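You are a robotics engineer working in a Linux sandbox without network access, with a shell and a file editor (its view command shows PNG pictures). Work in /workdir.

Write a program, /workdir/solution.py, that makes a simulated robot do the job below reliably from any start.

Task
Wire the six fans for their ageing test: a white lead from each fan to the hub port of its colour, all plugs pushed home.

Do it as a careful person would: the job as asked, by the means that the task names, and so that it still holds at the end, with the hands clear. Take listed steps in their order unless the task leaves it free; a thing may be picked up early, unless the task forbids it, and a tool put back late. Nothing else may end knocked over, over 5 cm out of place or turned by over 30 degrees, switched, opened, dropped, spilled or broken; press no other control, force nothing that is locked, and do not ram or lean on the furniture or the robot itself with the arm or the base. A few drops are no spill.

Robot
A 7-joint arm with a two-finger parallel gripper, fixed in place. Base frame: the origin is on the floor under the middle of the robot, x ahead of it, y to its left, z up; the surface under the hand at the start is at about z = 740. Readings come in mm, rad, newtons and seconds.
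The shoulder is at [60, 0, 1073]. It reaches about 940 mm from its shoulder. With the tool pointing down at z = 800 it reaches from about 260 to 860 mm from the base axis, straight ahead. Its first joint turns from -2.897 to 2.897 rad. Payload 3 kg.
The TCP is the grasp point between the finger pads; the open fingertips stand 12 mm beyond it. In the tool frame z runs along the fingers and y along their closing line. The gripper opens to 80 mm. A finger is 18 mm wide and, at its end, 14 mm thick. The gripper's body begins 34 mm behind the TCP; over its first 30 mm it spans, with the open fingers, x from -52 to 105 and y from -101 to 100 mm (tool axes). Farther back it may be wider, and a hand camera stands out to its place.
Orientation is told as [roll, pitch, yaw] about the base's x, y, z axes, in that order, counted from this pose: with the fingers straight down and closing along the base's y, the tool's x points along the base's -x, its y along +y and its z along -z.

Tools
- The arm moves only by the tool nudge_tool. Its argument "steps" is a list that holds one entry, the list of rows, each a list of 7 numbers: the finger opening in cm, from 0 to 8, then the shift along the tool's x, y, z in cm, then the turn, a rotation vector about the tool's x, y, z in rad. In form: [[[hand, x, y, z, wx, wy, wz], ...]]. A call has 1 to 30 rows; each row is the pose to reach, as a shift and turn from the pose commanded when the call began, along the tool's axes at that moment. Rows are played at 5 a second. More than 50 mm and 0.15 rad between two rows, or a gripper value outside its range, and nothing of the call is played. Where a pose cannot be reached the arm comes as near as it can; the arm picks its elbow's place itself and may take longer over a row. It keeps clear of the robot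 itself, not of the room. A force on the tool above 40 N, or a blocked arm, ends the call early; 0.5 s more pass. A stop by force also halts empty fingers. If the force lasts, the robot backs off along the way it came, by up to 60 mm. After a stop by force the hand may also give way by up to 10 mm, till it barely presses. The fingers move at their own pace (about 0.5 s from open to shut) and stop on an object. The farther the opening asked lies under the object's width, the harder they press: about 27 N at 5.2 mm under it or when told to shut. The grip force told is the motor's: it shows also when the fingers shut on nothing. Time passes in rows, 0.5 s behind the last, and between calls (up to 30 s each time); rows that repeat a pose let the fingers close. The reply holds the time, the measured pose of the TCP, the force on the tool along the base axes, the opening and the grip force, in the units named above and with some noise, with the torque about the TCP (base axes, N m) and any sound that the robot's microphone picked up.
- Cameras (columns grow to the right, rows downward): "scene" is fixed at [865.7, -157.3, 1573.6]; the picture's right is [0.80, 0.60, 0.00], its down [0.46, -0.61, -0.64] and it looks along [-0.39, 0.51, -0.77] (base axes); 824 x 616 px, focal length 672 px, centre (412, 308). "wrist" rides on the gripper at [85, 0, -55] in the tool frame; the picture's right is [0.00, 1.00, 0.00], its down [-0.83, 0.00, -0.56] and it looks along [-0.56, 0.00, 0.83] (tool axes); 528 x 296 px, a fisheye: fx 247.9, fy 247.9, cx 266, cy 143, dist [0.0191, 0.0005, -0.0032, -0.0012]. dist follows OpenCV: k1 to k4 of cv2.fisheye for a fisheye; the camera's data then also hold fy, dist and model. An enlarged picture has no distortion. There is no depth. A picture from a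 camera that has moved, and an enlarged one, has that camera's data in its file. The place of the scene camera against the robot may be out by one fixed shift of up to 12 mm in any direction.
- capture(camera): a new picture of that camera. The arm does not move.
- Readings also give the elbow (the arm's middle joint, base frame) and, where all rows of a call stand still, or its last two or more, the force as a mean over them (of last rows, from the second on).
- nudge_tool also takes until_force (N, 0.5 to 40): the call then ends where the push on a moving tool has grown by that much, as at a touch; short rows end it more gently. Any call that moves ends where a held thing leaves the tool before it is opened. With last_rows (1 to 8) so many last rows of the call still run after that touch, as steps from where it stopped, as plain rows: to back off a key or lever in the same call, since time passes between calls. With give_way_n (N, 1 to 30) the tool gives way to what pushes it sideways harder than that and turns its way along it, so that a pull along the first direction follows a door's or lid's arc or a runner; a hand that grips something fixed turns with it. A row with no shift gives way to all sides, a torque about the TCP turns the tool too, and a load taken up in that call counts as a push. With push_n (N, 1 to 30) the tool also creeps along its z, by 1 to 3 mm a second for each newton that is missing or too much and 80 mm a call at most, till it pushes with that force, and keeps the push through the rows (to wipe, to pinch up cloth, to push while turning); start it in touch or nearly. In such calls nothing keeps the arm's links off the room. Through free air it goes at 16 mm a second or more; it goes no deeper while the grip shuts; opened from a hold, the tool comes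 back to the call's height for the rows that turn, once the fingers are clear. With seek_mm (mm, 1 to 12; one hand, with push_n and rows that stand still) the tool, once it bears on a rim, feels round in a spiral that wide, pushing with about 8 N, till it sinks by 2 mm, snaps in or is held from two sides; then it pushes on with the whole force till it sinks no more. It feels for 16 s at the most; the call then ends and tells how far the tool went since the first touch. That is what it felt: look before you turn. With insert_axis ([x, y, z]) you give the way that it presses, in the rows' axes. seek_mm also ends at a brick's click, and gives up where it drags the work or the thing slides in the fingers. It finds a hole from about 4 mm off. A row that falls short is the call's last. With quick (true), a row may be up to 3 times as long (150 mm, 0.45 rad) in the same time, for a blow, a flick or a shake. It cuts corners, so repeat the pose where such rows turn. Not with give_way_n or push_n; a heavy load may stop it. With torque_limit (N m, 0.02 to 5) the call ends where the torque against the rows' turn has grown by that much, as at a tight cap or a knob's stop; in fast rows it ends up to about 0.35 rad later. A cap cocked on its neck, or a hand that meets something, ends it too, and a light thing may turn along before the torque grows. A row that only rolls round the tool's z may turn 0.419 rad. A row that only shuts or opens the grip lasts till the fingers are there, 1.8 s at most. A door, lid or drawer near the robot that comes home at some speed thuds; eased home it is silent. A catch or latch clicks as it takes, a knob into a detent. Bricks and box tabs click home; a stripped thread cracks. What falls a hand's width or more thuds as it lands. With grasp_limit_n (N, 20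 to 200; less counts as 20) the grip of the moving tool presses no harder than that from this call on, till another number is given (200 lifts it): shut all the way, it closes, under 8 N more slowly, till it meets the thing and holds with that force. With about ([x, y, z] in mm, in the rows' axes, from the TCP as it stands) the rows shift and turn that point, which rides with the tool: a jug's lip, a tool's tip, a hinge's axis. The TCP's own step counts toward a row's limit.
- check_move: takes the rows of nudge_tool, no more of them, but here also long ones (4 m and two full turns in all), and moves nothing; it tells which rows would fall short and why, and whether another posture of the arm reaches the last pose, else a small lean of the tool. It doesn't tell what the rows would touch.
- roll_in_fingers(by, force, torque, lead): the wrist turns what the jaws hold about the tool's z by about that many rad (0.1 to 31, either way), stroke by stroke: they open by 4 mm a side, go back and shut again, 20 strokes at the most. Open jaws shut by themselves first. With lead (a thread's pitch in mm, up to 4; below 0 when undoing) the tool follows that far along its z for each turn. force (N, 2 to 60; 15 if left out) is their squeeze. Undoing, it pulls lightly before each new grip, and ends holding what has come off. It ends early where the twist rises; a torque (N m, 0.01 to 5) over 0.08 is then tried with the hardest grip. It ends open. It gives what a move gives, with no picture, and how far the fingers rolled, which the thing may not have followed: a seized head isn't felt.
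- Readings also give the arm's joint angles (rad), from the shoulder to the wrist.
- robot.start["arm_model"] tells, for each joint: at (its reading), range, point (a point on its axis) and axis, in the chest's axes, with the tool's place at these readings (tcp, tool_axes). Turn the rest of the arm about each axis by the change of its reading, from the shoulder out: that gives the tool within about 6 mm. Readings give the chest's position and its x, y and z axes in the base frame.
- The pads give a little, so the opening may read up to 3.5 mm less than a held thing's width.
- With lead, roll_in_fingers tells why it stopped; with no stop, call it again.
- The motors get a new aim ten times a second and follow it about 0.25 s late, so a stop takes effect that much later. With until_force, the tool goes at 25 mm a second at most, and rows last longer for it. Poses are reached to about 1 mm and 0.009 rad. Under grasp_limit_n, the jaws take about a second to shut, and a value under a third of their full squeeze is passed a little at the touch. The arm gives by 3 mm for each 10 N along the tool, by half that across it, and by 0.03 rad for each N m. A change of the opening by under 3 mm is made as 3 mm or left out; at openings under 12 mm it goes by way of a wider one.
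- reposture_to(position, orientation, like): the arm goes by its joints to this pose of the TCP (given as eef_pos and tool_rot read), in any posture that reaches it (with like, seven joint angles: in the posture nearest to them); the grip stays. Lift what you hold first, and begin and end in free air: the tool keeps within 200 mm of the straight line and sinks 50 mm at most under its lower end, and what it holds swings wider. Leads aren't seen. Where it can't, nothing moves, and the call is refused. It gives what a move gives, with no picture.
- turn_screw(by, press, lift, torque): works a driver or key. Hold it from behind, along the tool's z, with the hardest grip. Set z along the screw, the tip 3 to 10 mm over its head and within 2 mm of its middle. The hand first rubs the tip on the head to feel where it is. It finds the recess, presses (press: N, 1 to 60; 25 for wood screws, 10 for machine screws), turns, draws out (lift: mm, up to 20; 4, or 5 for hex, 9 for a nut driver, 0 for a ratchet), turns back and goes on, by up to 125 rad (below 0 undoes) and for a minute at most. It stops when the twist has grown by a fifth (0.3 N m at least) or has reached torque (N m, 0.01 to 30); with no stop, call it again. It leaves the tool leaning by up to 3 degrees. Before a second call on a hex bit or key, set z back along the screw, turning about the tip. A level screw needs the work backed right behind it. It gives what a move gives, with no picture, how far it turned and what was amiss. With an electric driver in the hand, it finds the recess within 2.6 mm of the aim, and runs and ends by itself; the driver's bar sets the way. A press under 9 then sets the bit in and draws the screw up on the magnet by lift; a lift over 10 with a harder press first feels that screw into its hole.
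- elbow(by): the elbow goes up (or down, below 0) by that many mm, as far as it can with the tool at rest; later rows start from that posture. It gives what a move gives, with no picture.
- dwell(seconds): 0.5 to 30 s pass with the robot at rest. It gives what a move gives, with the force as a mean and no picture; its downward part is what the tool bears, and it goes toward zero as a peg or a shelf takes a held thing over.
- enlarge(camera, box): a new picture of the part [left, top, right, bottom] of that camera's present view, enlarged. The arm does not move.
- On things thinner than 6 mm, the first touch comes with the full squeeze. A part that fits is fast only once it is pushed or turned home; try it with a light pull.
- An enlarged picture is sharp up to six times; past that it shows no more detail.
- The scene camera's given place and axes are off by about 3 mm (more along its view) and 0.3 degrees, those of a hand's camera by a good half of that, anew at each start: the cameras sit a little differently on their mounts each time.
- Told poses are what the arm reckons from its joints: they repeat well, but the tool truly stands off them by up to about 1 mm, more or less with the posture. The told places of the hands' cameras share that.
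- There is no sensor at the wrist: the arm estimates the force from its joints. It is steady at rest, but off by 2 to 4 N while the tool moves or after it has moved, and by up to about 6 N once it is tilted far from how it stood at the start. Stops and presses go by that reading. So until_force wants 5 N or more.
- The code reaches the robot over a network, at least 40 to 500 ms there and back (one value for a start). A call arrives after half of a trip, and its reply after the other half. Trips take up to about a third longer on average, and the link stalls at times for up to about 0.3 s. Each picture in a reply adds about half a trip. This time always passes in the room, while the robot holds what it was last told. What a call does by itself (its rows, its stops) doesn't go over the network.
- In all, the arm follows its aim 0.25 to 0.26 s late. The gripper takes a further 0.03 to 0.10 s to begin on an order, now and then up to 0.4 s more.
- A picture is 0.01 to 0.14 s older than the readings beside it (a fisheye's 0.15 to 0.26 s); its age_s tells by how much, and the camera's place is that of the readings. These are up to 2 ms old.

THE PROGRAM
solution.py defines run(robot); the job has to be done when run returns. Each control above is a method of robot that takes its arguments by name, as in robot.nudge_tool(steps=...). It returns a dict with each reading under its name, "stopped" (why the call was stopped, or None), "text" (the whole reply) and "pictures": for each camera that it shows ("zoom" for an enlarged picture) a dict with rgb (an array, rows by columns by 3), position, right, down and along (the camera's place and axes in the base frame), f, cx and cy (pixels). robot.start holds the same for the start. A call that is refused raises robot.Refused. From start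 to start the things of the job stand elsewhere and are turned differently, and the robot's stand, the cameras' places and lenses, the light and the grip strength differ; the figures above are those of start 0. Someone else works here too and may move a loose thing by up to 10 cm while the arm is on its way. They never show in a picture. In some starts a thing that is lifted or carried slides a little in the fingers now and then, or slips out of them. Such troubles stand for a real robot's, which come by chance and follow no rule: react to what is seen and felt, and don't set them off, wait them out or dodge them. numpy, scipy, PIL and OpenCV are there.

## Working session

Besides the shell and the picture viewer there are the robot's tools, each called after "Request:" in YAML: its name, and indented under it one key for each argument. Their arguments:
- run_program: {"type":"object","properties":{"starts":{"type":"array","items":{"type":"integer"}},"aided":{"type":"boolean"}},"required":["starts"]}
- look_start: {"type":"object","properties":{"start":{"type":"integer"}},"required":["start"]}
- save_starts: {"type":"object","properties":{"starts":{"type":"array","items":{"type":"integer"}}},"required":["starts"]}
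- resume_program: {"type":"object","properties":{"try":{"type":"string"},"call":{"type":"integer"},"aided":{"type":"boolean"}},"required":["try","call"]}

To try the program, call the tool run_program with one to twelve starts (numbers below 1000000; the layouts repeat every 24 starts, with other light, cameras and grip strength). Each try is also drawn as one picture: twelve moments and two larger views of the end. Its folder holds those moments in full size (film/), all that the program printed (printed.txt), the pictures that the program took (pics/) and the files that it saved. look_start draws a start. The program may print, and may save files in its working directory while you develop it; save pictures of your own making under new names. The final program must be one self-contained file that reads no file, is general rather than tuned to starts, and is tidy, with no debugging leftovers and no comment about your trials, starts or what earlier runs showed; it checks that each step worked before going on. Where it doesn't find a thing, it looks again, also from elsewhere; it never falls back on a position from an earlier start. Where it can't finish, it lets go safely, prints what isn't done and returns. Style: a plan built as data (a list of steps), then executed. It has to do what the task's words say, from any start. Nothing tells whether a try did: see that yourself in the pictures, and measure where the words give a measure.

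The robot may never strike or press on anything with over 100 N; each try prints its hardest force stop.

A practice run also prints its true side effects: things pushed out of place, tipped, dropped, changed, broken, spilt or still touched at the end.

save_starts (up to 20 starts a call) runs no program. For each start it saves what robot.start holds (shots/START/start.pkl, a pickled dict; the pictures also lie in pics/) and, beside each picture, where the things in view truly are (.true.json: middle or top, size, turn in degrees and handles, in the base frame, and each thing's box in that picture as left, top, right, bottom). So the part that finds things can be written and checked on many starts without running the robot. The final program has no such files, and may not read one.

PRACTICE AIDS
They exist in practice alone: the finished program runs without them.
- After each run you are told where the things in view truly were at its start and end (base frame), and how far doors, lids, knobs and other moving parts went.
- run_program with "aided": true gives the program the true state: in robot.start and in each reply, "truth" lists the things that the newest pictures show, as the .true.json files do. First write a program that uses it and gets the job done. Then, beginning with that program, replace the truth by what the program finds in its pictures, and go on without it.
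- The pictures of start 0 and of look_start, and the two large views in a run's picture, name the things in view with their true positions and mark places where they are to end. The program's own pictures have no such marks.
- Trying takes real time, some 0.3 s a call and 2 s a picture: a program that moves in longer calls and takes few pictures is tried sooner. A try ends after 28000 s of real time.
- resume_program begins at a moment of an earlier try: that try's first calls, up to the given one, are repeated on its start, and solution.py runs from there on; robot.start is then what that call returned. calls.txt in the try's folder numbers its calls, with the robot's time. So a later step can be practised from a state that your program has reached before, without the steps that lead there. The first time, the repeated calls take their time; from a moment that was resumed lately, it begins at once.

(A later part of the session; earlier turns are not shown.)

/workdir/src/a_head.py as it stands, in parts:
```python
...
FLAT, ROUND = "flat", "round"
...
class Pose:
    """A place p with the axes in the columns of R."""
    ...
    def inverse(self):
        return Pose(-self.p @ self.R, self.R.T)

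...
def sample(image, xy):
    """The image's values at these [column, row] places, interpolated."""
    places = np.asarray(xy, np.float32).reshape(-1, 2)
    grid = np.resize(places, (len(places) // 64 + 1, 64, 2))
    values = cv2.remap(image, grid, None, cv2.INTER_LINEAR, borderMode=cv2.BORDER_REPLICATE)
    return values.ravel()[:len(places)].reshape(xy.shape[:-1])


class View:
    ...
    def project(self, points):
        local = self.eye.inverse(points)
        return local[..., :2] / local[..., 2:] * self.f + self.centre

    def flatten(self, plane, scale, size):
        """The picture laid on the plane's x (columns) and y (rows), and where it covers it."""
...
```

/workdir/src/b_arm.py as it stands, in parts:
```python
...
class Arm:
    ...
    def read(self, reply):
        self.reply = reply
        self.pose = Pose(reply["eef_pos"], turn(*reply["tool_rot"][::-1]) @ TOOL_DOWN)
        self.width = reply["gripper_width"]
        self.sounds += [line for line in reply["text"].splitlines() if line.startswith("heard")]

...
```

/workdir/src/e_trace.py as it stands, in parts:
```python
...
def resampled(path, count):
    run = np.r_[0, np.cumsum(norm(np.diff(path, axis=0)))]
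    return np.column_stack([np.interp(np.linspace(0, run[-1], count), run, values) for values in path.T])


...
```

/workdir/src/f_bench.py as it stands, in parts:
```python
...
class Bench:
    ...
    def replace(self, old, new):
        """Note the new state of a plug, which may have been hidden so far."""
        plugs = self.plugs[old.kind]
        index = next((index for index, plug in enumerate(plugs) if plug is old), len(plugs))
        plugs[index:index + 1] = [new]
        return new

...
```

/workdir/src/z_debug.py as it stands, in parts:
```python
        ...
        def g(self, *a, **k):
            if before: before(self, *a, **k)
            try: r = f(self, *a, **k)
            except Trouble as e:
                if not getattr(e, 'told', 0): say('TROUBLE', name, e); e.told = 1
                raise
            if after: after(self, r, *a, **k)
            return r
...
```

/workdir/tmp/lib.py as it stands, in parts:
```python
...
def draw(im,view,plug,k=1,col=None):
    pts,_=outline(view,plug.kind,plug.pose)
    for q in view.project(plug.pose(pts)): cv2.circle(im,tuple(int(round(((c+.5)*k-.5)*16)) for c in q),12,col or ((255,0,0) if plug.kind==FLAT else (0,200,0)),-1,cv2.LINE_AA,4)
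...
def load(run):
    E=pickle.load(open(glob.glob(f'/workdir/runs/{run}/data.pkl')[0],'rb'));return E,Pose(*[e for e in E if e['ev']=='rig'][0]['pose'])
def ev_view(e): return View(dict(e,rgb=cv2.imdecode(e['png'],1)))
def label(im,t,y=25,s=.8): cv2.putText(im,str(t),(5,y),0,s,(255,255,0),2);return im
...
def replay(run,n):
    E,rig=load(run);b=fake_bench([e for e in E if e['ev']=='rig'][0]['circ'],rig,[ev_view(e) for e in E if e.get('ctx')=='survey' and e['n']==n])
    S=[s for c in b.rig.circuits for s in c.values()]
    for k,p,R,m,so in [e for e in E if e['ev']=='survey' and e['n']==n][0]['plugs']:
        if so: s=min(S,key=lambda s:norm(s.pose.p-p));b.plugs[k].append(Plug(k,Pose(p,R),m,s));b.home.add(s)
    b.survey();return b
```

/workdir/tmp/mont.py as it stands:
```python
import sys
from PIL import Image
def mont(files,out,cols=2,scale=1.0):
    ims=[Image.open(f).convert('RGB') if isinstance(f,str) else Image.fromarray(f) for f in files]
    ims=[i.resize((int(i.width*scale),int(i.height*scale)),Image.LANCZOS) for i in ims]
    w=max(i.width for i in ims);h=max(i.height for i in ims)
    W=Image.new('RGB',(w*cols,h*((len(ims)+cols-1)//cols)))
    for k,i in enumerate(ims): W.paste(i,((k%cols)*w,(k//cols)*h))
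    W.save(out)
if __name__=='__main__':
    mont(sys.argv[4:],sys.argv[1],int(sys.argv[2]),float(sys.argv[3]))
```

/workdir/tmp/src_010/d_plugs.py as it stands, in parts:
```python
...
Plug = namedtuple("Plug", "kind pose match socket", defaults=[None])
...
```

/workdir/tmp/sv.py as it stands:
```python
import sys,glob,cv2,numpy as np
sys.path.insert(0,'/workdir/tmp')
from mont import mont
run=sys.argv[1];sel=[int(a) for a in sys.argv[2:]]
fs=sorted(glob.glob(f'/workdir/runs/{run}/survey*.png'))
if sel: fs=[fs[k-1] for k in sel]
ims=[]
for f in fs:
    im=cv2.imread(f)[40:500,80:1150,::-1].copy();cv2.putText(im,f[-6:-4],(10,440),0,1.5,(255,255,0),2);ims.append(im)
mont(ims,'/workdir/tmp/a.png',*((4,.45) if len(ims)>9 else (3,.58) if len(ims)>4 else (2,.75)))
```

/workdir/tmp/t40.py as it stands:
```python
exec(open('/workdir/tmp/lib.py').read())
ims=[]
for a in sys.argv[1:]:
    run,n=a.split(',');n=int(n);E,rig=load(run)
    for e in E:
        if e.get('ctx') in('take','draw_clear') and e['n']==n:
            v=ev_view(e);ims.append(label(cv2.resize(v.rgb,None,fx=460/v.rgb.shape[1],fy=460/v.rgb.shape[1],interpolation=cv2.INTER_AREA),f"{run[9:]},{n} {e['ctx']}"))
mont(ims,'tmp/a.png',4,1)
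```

```bash
cd /workdir && cat > tmp/lg.py <<'E'
import sys,re
run=sys.argv[1];lo=int(sys.argv[2]) if len(sys.argv)>2 else 0;hi=int(sys.argv[3]) if len(sys.argv)>3 else 999;n=0;out=''
for l in open(f'/workdir/runs/{run}/log.txt'):
    w=l.split(None,2)
    if len(w)<3: continue
    t=re.sub(r'\s+',' ',w[2]).strip();t=re.sub(r'(\d)\.\d*',r'\1',t) if t.startswith('grip') else t;t=t.replace('[ ','[').replace(' ]',']')
    if t.startswith('survey'): n=int(t.split()[1]);t='\n'+re.sub(r' sure.*','',t)[7:].replace(' [6, 6]','')
    elif re.match(r'c\d',t):
        if not re.search('pop|stopped|thud|left',t) or 'snap' in t: continue
        t=re.sub(r' miss .*? F',' F',t)
    elif t in('let_go','carry','push_home','check_seat','review','draw_clear') or 'first had' in t or t.startswith('PLAN') and '-p' not in sys.argv or n==0: continue
    t=re.sub(r' open .*','',t);t='|'.join(t.split('|')[:2]) if t.startswith('SHIFTS') else t
    if lo<=n<=hi: out+=t.replace('TROUBLE','!')+'; '
print(out)
E
python tmp/lg.py 011_start1 26; python tmp/lg.py 011_start2; python tmp/t40.py 011_start1,4 011_start1,22 011_start1,26 011_start1,28;cp tmp/a.png tmp/b.png; python tmp/sv.py 011_start1 1 4 22 26
```

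```text
26; take round blue; SHIFTS 12 plug [-40 161] | 15 b0 [-50 133] ; grip [-52 155 16] [0 -8 10]; ! shut_on the fingers shut to 0.0 mm on what should be 11.0 mm wide; 
27; take round blue; SHIFTS 12 plug [-39 161] | 9 b0 [-43 117] ; grip [-53 154 17] [0 -17 24]; ! shut_on the fingers shut to 0.0 mm on what should be 11.0 mm wide; 
28; take round blue; SHIFTS 11 plug [-39 162] | 9 b0 [-43 117] ; grip [-53 155 17] [0 -17 24]; ! shut_on the fingers shut to 0.0 mm on what should be 11.0 mm wide; 
29; take round blue; SHIFTS 11 plug [-38 161] | 26 b203 [-38 161] ; grip [-223 95 11] [0 0 -6]; 
30; take round blue; SHIFTS 14 plug [-36 180] | 30 b251 [-36 180] ; grip [-255 150 11] [0 0 -87]; 
31; take round blue; SHIFTS 15 plug [-23 189] | 22 b179 [-39 180] ; grip [-180 115 11] [0 0 7]; 
32; take round blue; grip [-50 180 14] [-0 -17 21]; SLID 2.5 -5.4; c760 until_force plug [-18.9 -169.9 40.2] [0.3 0.6 -0.] F [-5.5 1.2 0.2] w 9.6 27.5 stopped in row 12: TOUCH; c765 until_force plug [-23.8 -170.9 45.] [-0.1 -0.6 -0.1] F [-2.4 1.4 0.2] w 9.5 26.7 stopped in row 3: TOUCH; c771 until_force plug [-19.2 -170.1 38.3] [-0.3 0.6 0.1] F [-3.5 1.1 0.6] w 9.6 26.7 stopped in row 11: TOUCH; SLID -6.2 -12.5; c777 until_force plug [-14.5 -170.6 44.9] [0.1 -0.6 0.] F [-2.6 0.5 4.1] w 9.6 27.3 stopped in row 9: TOUCH; ! push_home the plug did not snap in; lay_down; 
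33; take round blue; SHIFTS 29 plug [-111 86] | 6 b0 [-173 177] ; grip [-122 82 15] [0 0 34]; 
34; take flat blue; grip [-54 200 13] [0 -5 -8]; 
35; take round blue; grip [-227 -139 13] [0 -5 -86]; 
36; take flat pink; ! take the lead is not where it was; 
37; take flat pink; SHIFTS 22 plug [-92 107] | 8 b83 [-126 138] ; grip [-168 88 11] [0 0 -6]; 
38; take flat pink; grip [-133 126 13] [0 -5 -37]; 
39; take round pink; grip [-261 202 13] [0 -5 135]; 
40; take round purple; grip [-88 305 13] [0 -5 21]; 
41; take flat purple; grip [-119 385 13] [0 -5 15]; 
42; NOT HOME flat green True; 
43; take flat green; draw_out; grip [-18 -17 50] [-0 -17 -0]; c1071 plug [-34.5 -18.3 41.8] [0. 0.1 0.1] F [0.4 0.3 1.] w 15.3 27.1 heard: pop; 
44; 

1; take round pink; grip [-165 164 13] [0 -5 -38]; 
2; take flat pink; grip [-110 230 13] [-0 -5 -42]; 
3; take flat green; grip [-109 -16 13] [0 -5 -5]; 
4; take round green; SHIFTS 20 plug [-114 -100] | 3 b0 [-88 -63] ; grip [-114 -99 15] [0 0 -5]; 
5; take round green; grip [-90 -64 13] [0 -5 9]; c142 until_force plug [-21.8 249.9 41.8] [-0.2 0.1 0.] F [-0.3 1.9 0.8] w 9.9 25.1 stopped in row 3: TOUCH; 
6; ! review other leads have shifted; 
7; take round yellow; SHIFTS 11 plug [-47 -128] | 6 b83 [-103 -110] ; grip [-100 -45 13] [0 -17 -52]; 
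8; take round yellow; grip [-119 -85 13] [-0 -5 -31]; 
9; take flat yellow; SHIFTS 2 plug [-23 -141] | 18 b215 [-23 -141] ; grip [-111 -30 13] [0 -17 91]; ! shut_on the fingers shut to 0.0 mm on what should be 3.5 mm wide; 
10; take flat yellow; SHIFTS 2 plug [-23 -141] | 18 b215 [-23 -141] ; grip [-110 -21 13] [0 -17 84]; ! shut_on the fingers shut to 0.0 mm on what should be 3.5 mm wide; 
11; take flat yellow; SHIFTS 1 plug [-23 -141] | 18 b215 [-23 -141]; grip [-111 -26 13] [0 -17 84]; ! shut_on the fingers shut to 0.0 mm on what should be 3.5 mm wide; 
12; take flat yellow; SHIFTS 3 plug [-23 -141] | 18 b215 [-23 -141] ; grip [-112 -43 13] [0 -17 91]; ! shut_on the fingers shut to 0.0 mm on what should be 3.5 mm wide; 
13; take flat yellow; SHIFTS 3 plug [-23 -141] | 17 b215 [-23 -141] ; grip [-112 -47 13] [0 -17 91]; ! shut_on the fingers shut to 0.0 mm on what should be 3.5 mm wide; 
14; take flat yellow; SHIFTS 4 plug [-23 -141] | 18 b215 [-23 -141] ; grip [-111 -61 11] [0 0 94]; ! shut_on the fingers shut to 0.0 mm on what should be 3.5 mm wide; 
15; take flat yellow; SHIFTS 4 plug [-23 -141] | 18 b215 [-23 -141] ; grip [-112 -31 13] [0 -17 88]; ! shut_on the fingers shut to 0.0 mm on what should be 3.5 mm wide; 
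16; take flat yellow; SHIFTS 4 plug [-23 -141] | 17 b215 [-23 -141] ; grip [-111 -57 12] [0 -8 95]; ! shut_on the fingers shut to 0.0 mm on what should be 3.5 mm wide; 
17; take flat yellow; SHIFTS 3 plug [-23 -141] | 18 b215 [-23 -141] ; grip [-112 -39 13] [0 -17 88]; 
18; take flat yellow; SHIFTS 10 plug [-23 -140] | 17 b215 [-23 -140] ; grip [-126 -24 12] [0 -8 76]; 
19; take flat yellow; SHIFTS 14 plug [-23 -139] | 16 b203 [-23 -139] ; grip [-140 -24 11] [0 0 60]; 
20; take flat yellow; SHIFTS 19 plug [-26 -136] | 8 b107 [-64 -123] ; grip [-83 -46 12] [-0 -8 -41]; 
21; take flat yellow; grip [-91 -45 14] [0 -11 -51]; 
22; take flat orange; grip [-25 -342 14] [-0 -17 -1]; SLID 2.3 3.3; c535 until_force plug [-23.8 -53.8 42.4] [-0.1 -0.3 0.1] F [-2.6 2.5 2.7] w 15.2 25.3 stopped in row 3: TOUCH; 
23; take round orange; grip [-52 -404 15] [-0 -21 -26]; 
24; take round blue; grip [-44 56 15] [0 -21 -5]; 
25; take flat blue; SHIFTS 0 plug [-4 130]; ! draw_clear the fingers have no room at the plug or along its cable; 
26; take flat blue; SHIFTS 0 plug [-4 130]; ! draw_clear the fingers have no room at the plug or along its cable; 
27; take flat blue; SHIFTS 0 plug [-4 130]; ! draw_clear the fingers have no room at the plug or along its cable; 
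28; take flat blue; SHIFTS 0 plug [-4 130]; ! draw_clear the fingers have no room at the plug or along its cable; 
29; take flat blue; SHIFTS 0 plug [-4 130]; ! draw_clear the fingers have no room at the plug or along its cable; 
30; take flat blue; SHIFTS 0 plug [-4 130]; ! draw_clear the fingers have no room at the plug or along its cable; 
31; take flat blue; SHIFTS 0 plug [-4 130]; ! draw_clear the fingers have no room at the plug or along its cable; 
32; take flat blue; SHIFTS 1 plug [-4 130] | 17 b47 [-84 36]; grip [-53 141 13] [-0 -17 -5]; 
33; take flat blue; grip [-74 27 14] [0 -11 -35]; 
34; take round purple; grip [-75 334 13] [0 -5 -30]; 
35; take flat purple; grip [-32 406 13] [0 -5 -31]; 
36; 
```

View /workdir/tmp/b.png

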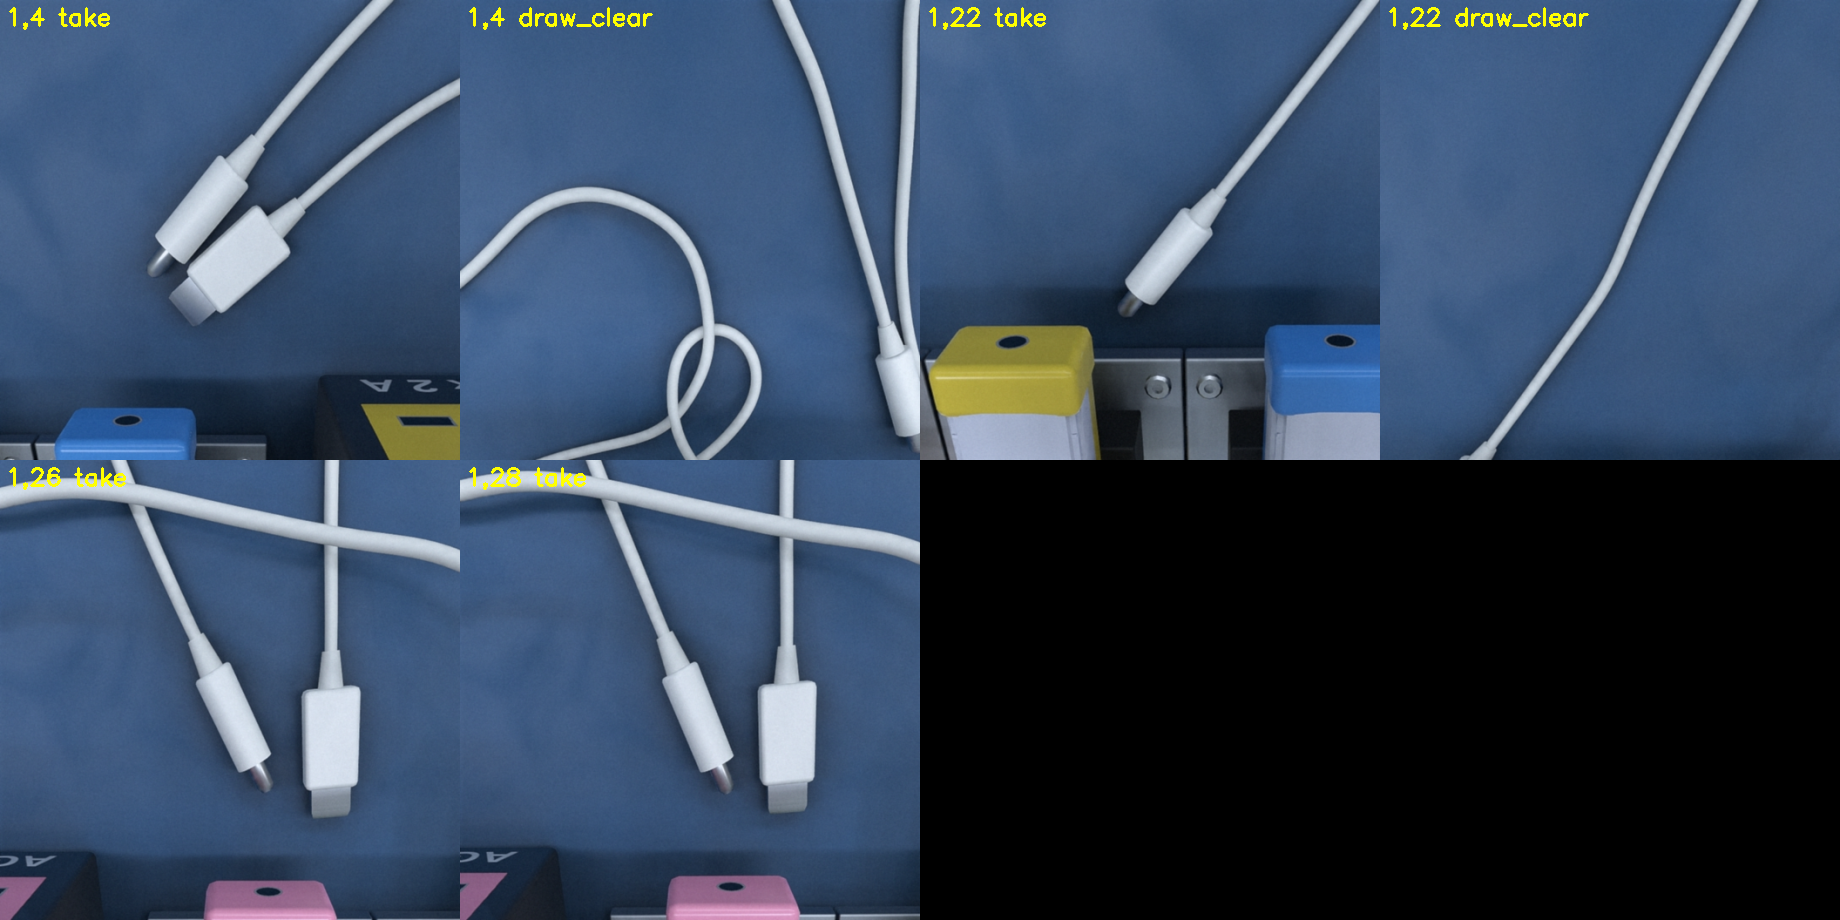

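View /workdir/tmp/a.png

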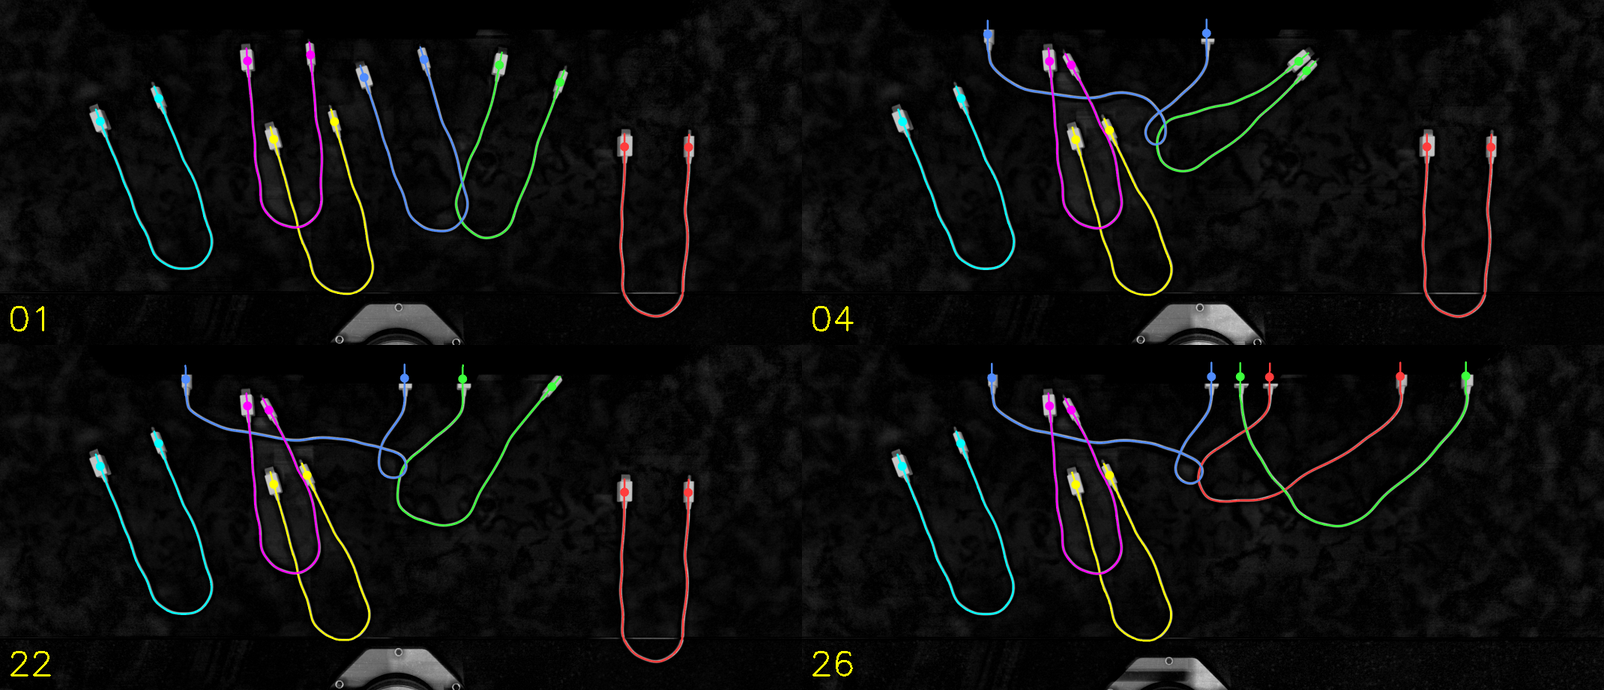

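```bash
cd /workdir && python tmp/lg.py 011_start5; head -1 runs/011_start2/log.txt; grep -A6 'grip \[-111.* -30\.' runs/011_start2/log.txt | cut -c1-200 | head -8;  python tmp/t40.py 011_start2,9 011_start2,25 011_start2,7 ;cp tmp/a.png tmp/b.png; python tmp/sv.py 011_start2 1 6 9 25
```

```text
1; take round yellow; grip [-90 -102 13] [-0 -5 -2]; 
2; take flat yellow; grip [-86 -18 13] [-0 -5 -2]; 
3; take round blue; grip [-120 31 13] [-0 -5 -11]; SLID -2.6 18.8; ! push_home the socket is out of reach with the plug held like this; lay_down; 
4; take round blue; grip [-103 -26 13] [0 -5 -2]; 
5; take flat blue; grip [-99 119 13] [0 -5 -15]; 
6 [5, 6]; ! review other leads have shifted; 
7 [5, 6]; take flat green; grip [-74 283 13] [0 -5 9]; 
8; take round green; grip [-90 209 14] [0 -11 52]; 
9 [5, 6]; ! review other leads have shifted; 
10 [5, 6]; take round purple; SHIFTS 19 plug [-96 69] | 5 b35 [-140 62] ; grip [-123 48 11] [0 0 35]; 
11 [5, 6]; take round purple; grip [-148 71 13] [0 -5 69]; SLID 2.9 -14.4; c295 until_force plug [-10.9 330.1 41.8] [0.3 -0.1 0.1] F [1.1 0.2 2.] w 10.1 29.0 stopped in row 14: TOUCH; c296 push_n,seek plug [-6.8 330.5 32.8] [0. 0.9 0.4] F [-2.9 -0.6 1.8] w 10.1 28.8 the tool went since the first touch: [2.7, 3.1, -8.8] | stopped in row 10: it sank and bears again, or is held from two sides; ! push_home the plug did not snap in; lay_down; c299 until_force plug [-98.5 329.7 24.4] [0.1 -0.1 -0.2] F [3.7 -0.6 3.9] w 10.1 29.2 stopped in row 13: TOUCH; 
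12; take flat purple; ! take the plug is not seen where it was; 
13; take flat purple; SHIFTS 11 plug [-29 22] | 36 b311 [-29 22] ; grip [-149 166 11] [0 0 72]; 
14 [5, 6]; take flat purple; SHIFTS 13 plug [15 -33] | 31 b263 [-48 25] ; grip [-167 159 11] [0 0 -55]; 
15; take flat purple; SHIFTS 14 plug [-76 51] | 10 b83 [-175 82] ; grip [-147 73 11] [0 0 -46]; 
16; take flat purple; grip [-183 81 13] [0 -5 0]; c409 until_force plug [-18.5 54.1 40.2] [0. 0.5 -0.] F [-3.1 1.5 1.5] w 8.5 28.8 stopped in row 12: TOUCH; SLID 4.1 6.3; c415 until_force plug [-17.8 54.2 43.7] [0.1 0.3 0.] F [-2.2 -0.4 2.2] w 8.5 29.4 stopped in row 12: TOUCH; c421 until_force plug [-17.8 53.8 40.3] [0. 0.1 0.1] F [-3. -0.6 1.] w 8.5 29.1 stopped in row 12: TOUCH; c427 until_force plug [-17.8 54.4 42.1] [-0.1 -0.4 0.1] F [-0.4 0.2 0.1] w 8.5 29.8 stopped in row 8: TOUCH; ! push_home the plug did not snap in; lay_down; c431 until_force plug [-216.4 55.3 9.5] [0. -0.4 0.5] F [1.8 -0.4 2.8] w 8.5 29.2 stopped in row 14: TOUCH; 
17; take flat pink; SHIFTS 16 plug [-143 -91] | 10 b0 [-148 -46] ; grip [-143 -90 15] [0 0 36]; 
18; take flat purple; grip [-232 34 13] [0 -5 -57]; SLID 0.9 8.1; c476 until_force plug [-20.7 53.9 41.4] [-0.2 0.2 0.1] F [-2.6 -0.5 1.8] w 15.1 29.1 stopped in row 10: TOUCH; SLID -0.9 -4.8; 
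19 [6, 5]; take round purple; SHIFTS 5 plug [15 280] | 23 b203 [-42 208] ; grip [-119 147 11] [0 0 63]; c509 plug [-167.1 48.2 3.9] [0. 0. 63.3] F [0.1 0.4 0.5] w 2.0 28.7 heard: pop; inspect; NOT HOME round green False; ! inspect a plug is not home; 
20; take round green; 
21; 
22; 
23; grip [-144 207 13] [-0 -5 81]; 
24; take round purple; SHIFTS 16 plug [-27 136] | 4 b0 [-71 125] ; grip [-40 129 17] [0 -17 14]; 
25; take round purple; grip [-67 124 13] [0 -5 16]; SLID 3.1 -14.7; 
26; take flat pink; SHIFTS 20 plug [-147 -45] | 4 b0 [-112 -16] ; grip [-137 -37 15] [0 0 40]; 
27; take flat pink; grip [-115 -19 13] [0 -5 41]; SLID 1.1 17.9; c683 until_force plug [-15.7 89.8 40.5] [-0. 0.6 -0.] F [0.1 0. 0.6] w 14.9 29.7 stopped in row 15: TOUCH; SLID -1.9 40.1; ! push_home the socket is out of reach with the plug held like this; lay_down; c688 until_force plug [-199.3 90.1 12.] [0.2 -0.5 -0.] F [-0.4 -0.5 1.2] w 14.9 29.2 stopped in row 14: TOUCH; 
28; take flat pink; grip [-210 86 13] [0 -5 27]; 
29; take round pink; SHIFTS 17 plug [-123 -172] | 5 b0 [-172 -169] ; grip [-135 -173 15] [0 0 6]; 
30; take round pink; grip [-154 -174 13] [-0 -5 19]; 
31; take flat orange; grip [-160 -213 13] [0 -5 17]; 
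32; take round orange; SHIFTS 18 plug [-65 -188] | 7 b71 [-139 -211] ; grip [-133 -189 11] [0 0 -7]; 
33; take round orange; grip [-145 -215 14] [0 -17 14]; SLID -2.1 12.7; ! push_home the socket is out of reach with the plug held like this; lay_down; 
34; take round orange; grip [-101 -328 14] [-0 -17 -20]; SLID -0.5 4.6; ! push_home the socket is out of reach with the plug held like this; lay_down; 
35; take round orange; grip [-97 -323 14] [-0 -17 -17]; 
36; 
  21    16 rig [ 622.3 -130.2  741.4] 0.17 cam [ 1.  0. -2.] shoulder [-561.9  131.9  331.6]
 381   287   grip [-111.1  -30.7   13.6] [  0.  -17.2  91. ] open 13.0 stretch 431
 384   293    c234 until_force tcp [-110.4  -30.    16.6] [ -0.3 -17.2  91.2] miss [ 0.7  0.7 -0.1] F [ 0.2 -0.4 -0.3] w 12.9 0.0 
 385   294    c235 until_force tcp [-111.   -30.7   13.8] [ -0.2 -17.2  91.2] miss [0.1 0.  0.1] F [-0.6 -0.4 -0.3] w 12.9 0.0 
 387   295    c236  tcp [-111.   -30.6   13.8] [ -0.2 -17.2  91.2] miss [0.1 0.1 0.1] F [-0.7 -0.4 -0.4] w 0.0 19.9 
 387   295 TROUBLE shut_on the fingers shut to 0.0 mm on what should be 3.5 mm wide
 402   303 survey 10 [6, 6] sure [130, 159, 159, 252, 236, 130] len [472, 484, 472, 456, 460, 456]
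 402   303 PLAN [('yel', 'f', -140), ('ora', 'f', -342), ('ora', 'r', -421), ('blu', 'r', 55), ('blu', 'f', 131), ('pur', 'r', 335), ('pur', 'f', 407)]
```

View /workdir/tmp/b.png

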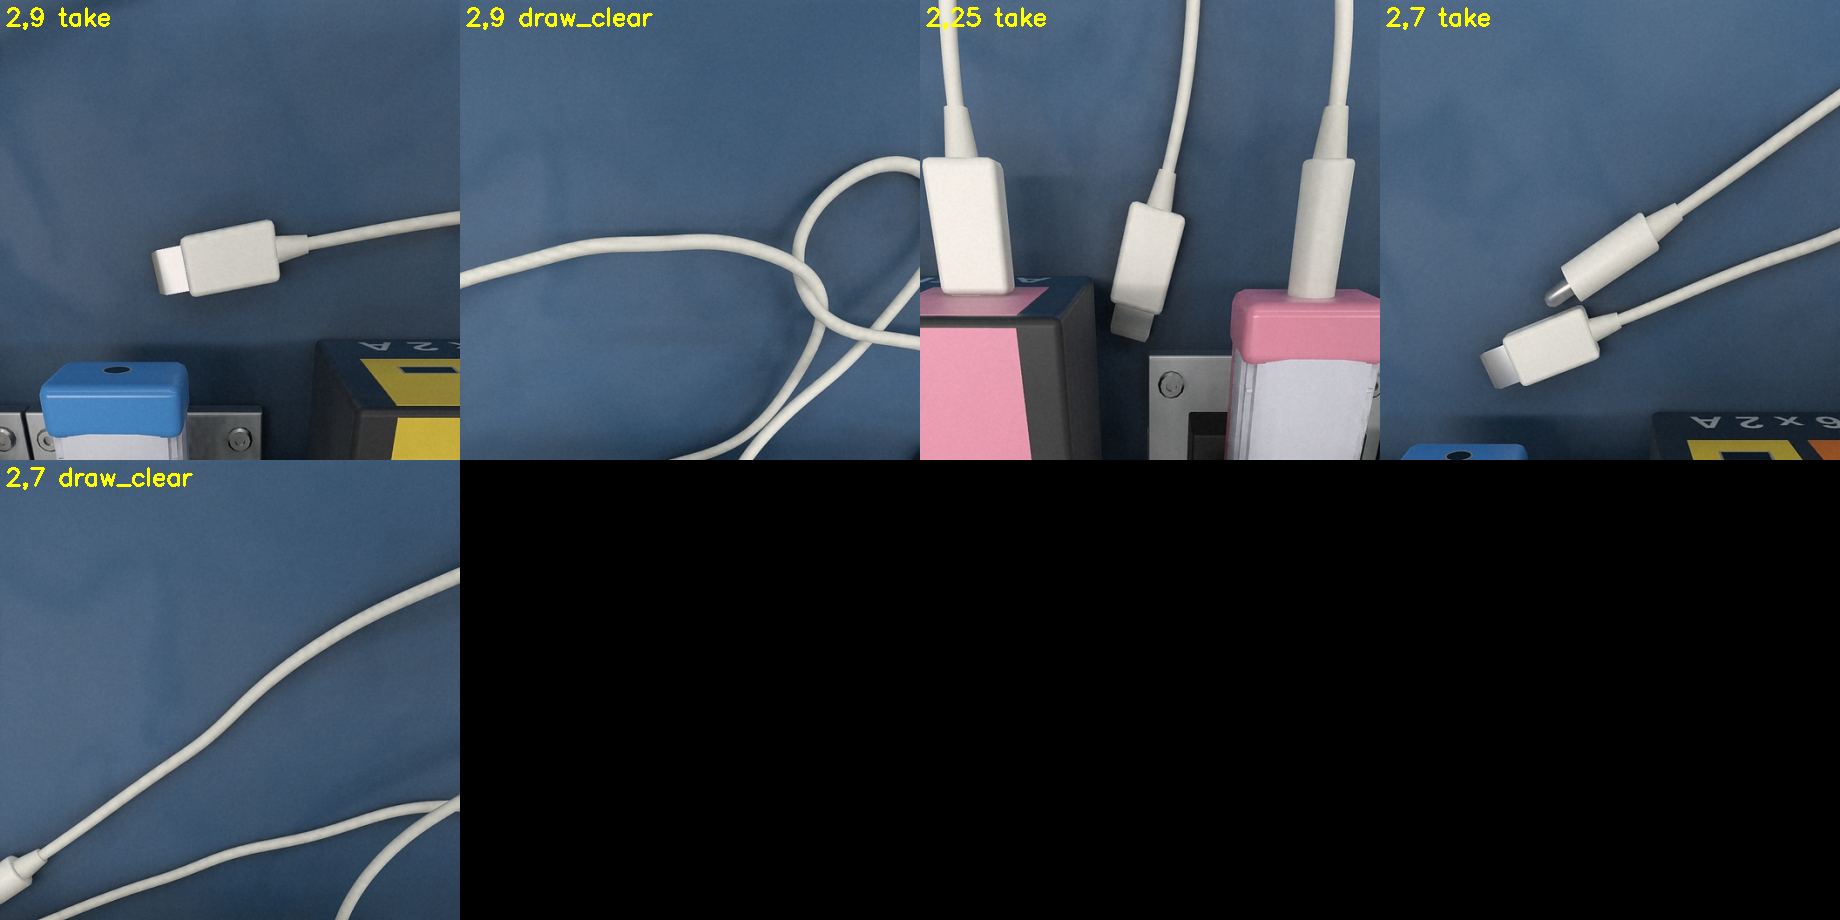

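View /workdir/tmp/a.png

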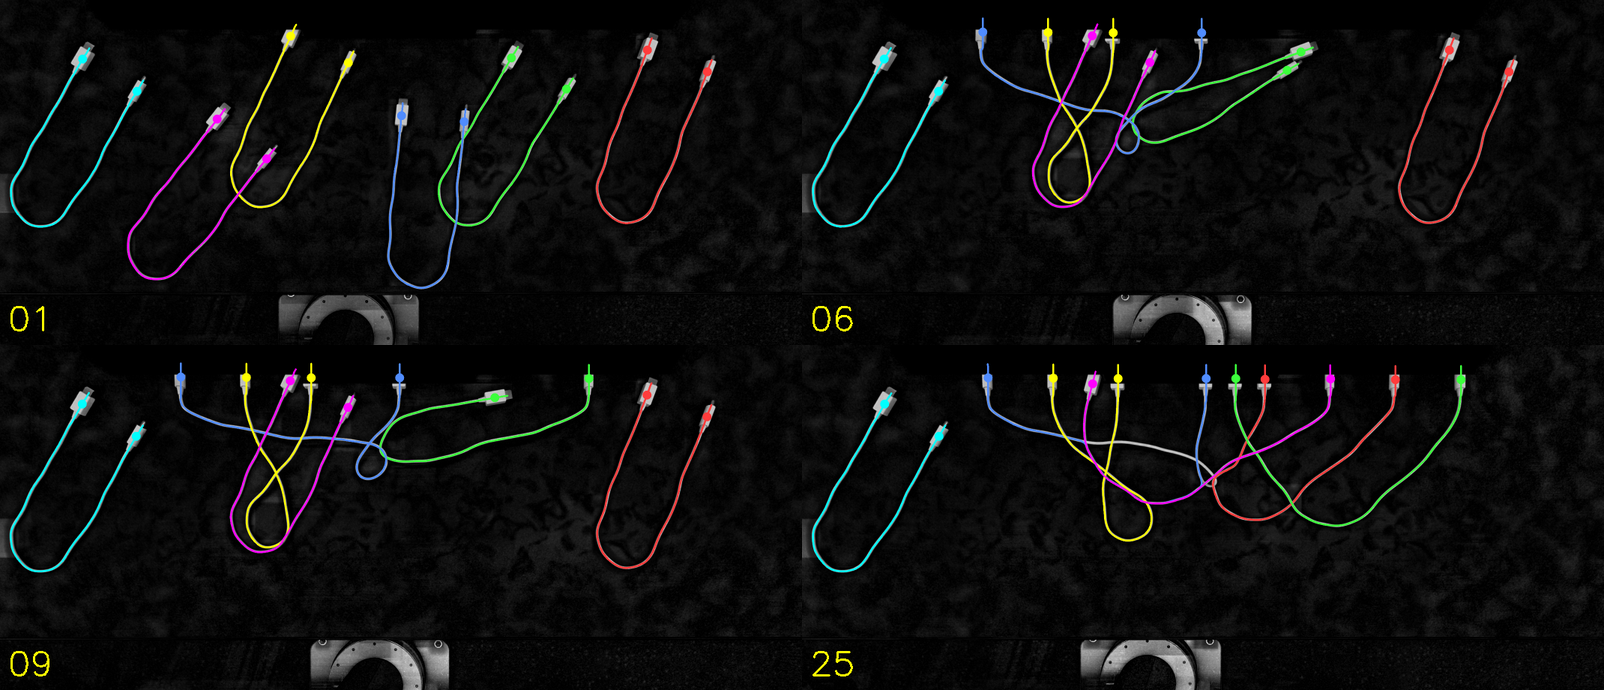

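```bash
cd /workdir && ls runs/*/data.pkl | tr '\n' ' '; ls shots | tr '\n' ' '; cat > tmp/t41.py <<'E'
exec(open('/workdir/tmp/lib.py').read())
from multiprocessing import Pool
def one(run):
    E,rig=load(run);b=replay(run,1);V=[ev_view(e) for e in E if e.get('ctx')=='survey' and e['n']==1];ims=[]
    L=sorted(b.leads,key=lambda l:-rig.inverse(l.plugs[FLAT].pose.p)[1])
    for (i,a),(j,c) in itertools.combinations(enumerate(L),2):
        P=[resampled(l.path,900) for l in(a,c)];lines=[b.top.project(p) for p in P];gaps=cdist(*lines)*b.top.scale
        for spans in ndimage.find_objects(ndimage.label(gaps<5)[0]):
            if gaps[spans].min()<2.5:
                sh=[sample(b.top.white,line[span])+.01 for line,span in zip(lines,spans)];own,oth=(s.min()/np.percentile(s,75) for s in sh)
                m=P[0][spans[0]].mean(0);pl=Pose(m,rig.R@np.array([[0,-1,0],[-1,0,0],[0,0,-1.]]))@Pose([-20,-20,0])
                im=max((v.flatten(pl,.2,(200,200)) for v in V),key=lambda r:r[1].sum())[0].copy()
                q=pl.inverse(P[0][[max(spans[0].start-12,0),min(spans[0].stop+12,899)]])[:,:2]/.2
                for x in q: cv2.circle(im,tuple(map(int,x)),4,(255,0,0),-1)
                label(im,f"{run[9:]} {i}{j} {oth-own:+.2f}",16,.55);ims.append(im)
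    return ims
mont(sum(Pool(2).map(one,sys.argv[1:]),[]),'tmp/a.png',9,1)
E
python tmp/t41.py 011_start{1,2,3,4,5,6,9,23}
```

```text
runs/007_start18/data.pkl runs/007_start8/data.pkl runs/008_start0/data.pkl runs/008_start10/data.pkl runs/008_start14/data.pkl runs/008_start20/data.pkl runs/008_start22/data.pkl runs/008_start23/data.pkl runs/008_start3/data.pkl runs/008_start5/data.pkl runs/008_start6/data.pkl runs/008_start7/data.pkl runs/008_start8/data.pkl runs/008_start9/data.pkl runs/009_start0/data.pkl runs/009_start20/data.pkl runs/009_start4/data.pkl runs/009_start5/data.pkl runs/010_start0/data.pkl runs/010_start23/data.pkl runs/010_start3/data.pkl runs/010_start4/data.pkl runs/010_start5/data.pkl runs/010_start6/data.pkl runs/010_start7/data.pkl runs/010_start9/data.pkl runs/011_start1/data.pkl runs/011_start2/data.pkl runs/011_start23/data.pkl runs/011_start3/data.pkl runs/011_start4/data.pkl runs/011_start5/data.pkl runs/011_start6/data.pkl runs/011_start9/data.pkl 0 1 10 11 12 13 14 15 16 17 18 19 2 20 21 22 23 3 4 5 6 7 8 9 
```

View /workdir/tmp/a.png

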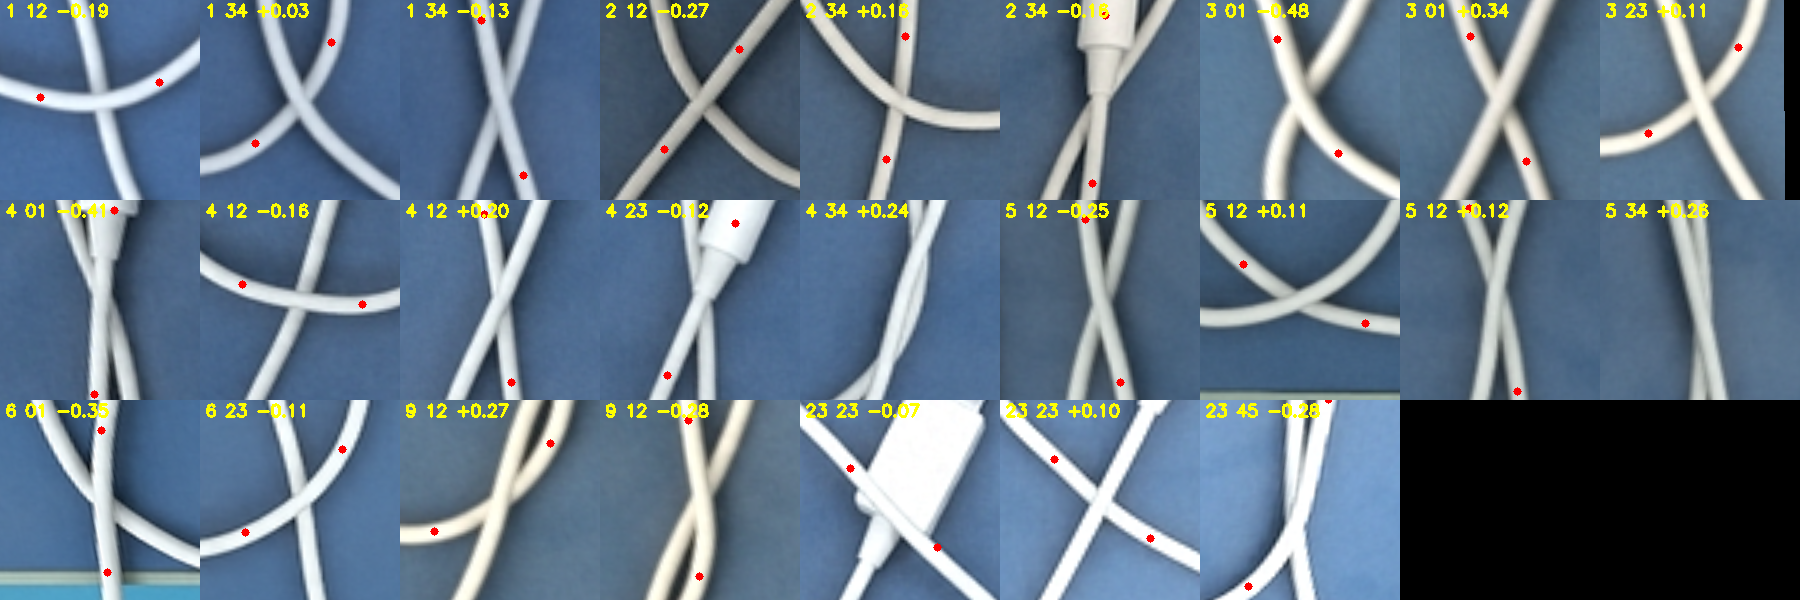

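```bash
cd /workdir && cat > tmp/t42.py <<'E'
exec(open('/workdir/tmp/lib.py').read())
ims=[]
for a in sys.argv[1:]:
    run,n=a.split(',');n=int(n);E,rig=load(run)
    for e in E:
        if e.get('ctx')=='push_home' and e['n']==n:
            v=ev_view(e);g=Pose(*e['tool'])@Pose(*e['held']);k=e['socket'][0];im=v.rgb.copy();draw(im,v,Plug(k,g,1));t=''
            T=[g.inverse(t['centre'])-[5,0,0] for t in e['truth'] or [] if t['name']==k+' plug']
            if T: t=min(T,key=norm).round(1)
            ims.append(label(label(cv2.resize(im,None,fx=310/v.rgb.shape[1],fy=310/v.rgb.shape[1],interpolation=cv2.INTER_AREA),f"{run[9:]},{n} c{e['call']} w{e['w']}",16,.55),t,300,.55))
mont(ims,'tmp/a.png',6,1)
E
python tmp/t42.py 011_start5,{3,11,27,33,34} 011_start1,32; grep -E 'c2(7[3-9]|8[0-9]|9[0-6]) ' runs/011_start5/log.txt | cut -c12-150 | sed 's/  */ /g'
```

```text
 c273 plug [-73.3 330.1 61.1] [-0.2 0.1 0.1] miss [-0.3 0.2 -0.8] F [-0.1 -0.5 0.5] w 9.5 29.1 
 c275 plug [-34. 330.5 41.9] [-0.2 -0.1 0. ] miss [-0. 0.5 -0.1] F [ 1.3 -0.2 0.7] w 9.5 28.8 
 c276 until_force plug [-23.4 330.2 41.8] [-0.2 0.2 -0.1] miss [-0.3 0.2 -0.2] F [0.1 0.5 0.2] w 9.5 29.0 
 c277 until_force plug [-13.9 330.3 37.8] [-0.3 0.7 -0. ] miss [-7.9 0.4 -4.2] F [-21.9 -1.5 0.1] w 9.7 28.7 
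 c278 plug [-72.6 330. 62.2] [-0.1 -0.1 0. ] miss [0.4 0. 0.2] F [1.5 0.4 0.2] w 9.7 28.9 
 c279 plug [-72.4 329.9 62.2] [-0.1 -0.1 -0.1] miss [ 0.5 -0.1 0.2] F [1.3 0.4 0. ] w 9.7 29.0 
 c281 plug [-33.3 329.5 44.5] [-0. -0.1 0.1] miss [ 0.7 -0.5 0.5] F [ 0.9 -0.1 1.3] w 9.7 29.6 
 c282 until_force plug [-22. 329.1 43.8] [-0.1 -0.1 -0.1] miss [ 1. -0.9 -0.2] F [1.5 0.9 0.9] w 9.7 29.2 
 c283 until_force plug [-12.8 329.9 40.6] [-0.3 0.5 -0. ] miss [-6.7 -0.1 -3.4] F [-19.6 -2.2 1. ] w 10.1 29.2 
 c284 plug [-71.7 330.2 62. ] [-0.1 -0.1 -0.1] miss [1.3 0.2 0. ] F [1.2 0.2 1.2] w 10.1 28.9 
 c285 plug [-71.5 330.1 62. ] [-0.1 -0.1 -0.1] miss [1.3 0.1 0. ] F [1.1 0.1 1.2] w 10.1 29.0 
 c287 plug [-33.2 329.8 40.9] [-0. -0.1 0.1] miss [ 0.8 -0.2 0.9] F [ 0.8 -0.1 1.6] w 10.1 29.2 
 c288 until_force plug [-21.9 330.3 40. ] [-0.1 0. -0.1] miss [1.1 0.3 0. ] F [0.6 0.2 1. ] w 10.1 29.7 
 c289 until_force plug [-10.9 330.2 38.6] [-0.2 0.3 0. ] miss [-4.9 0.2 -1.4] F [-16.3 -1.8 2.5] w 10.1 29.2 
 c290 plug [-71.4 329.9 63. ] [-0.1 -0.2 -0. ] miss [ 1.6 -0.1 1. ] F [0.2 0.8 1.7] w 10.1 28.9 
 c291 plug [-71.2 329.8 62.9] [-0.1 -0.1 -0.1] miss [ 1.5 -0.2 0.8] F [0.1 0.8 1.6] w 10.1 28.6 
 c293 plug [-33.2 330.1 42.1] [ 0.4 -0.1 -0. ] miss [0.8 0.1 0.1] F [ 0.1 -0.4 0.6] w 10.1 28.8 
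 c294 until_force plug [-22.2 330.2 42.1] [ 0.3 -0.1 0.1] miss [0.8 0.2 0.1] F [-0.2 -0.1 0.5] w 10.1 28.8 
 c295 until_force plug [-10.9 330.1 41.8] [ 0.3 -0.1 0.1] miss [-4.9 0.1 -0.2] F [1.1 0.2 2. ] w 10.1 29.0 stopped in row 14: TOUCH
 c296 push_n,seek plug [ -6.8 330.5 32.8] [0. 0.9 0.4] miss [ 4.2 0.4 -8.9] F [-2.9 -0.6 1.8] w 10.1 28.8 the tool went since the fir
```

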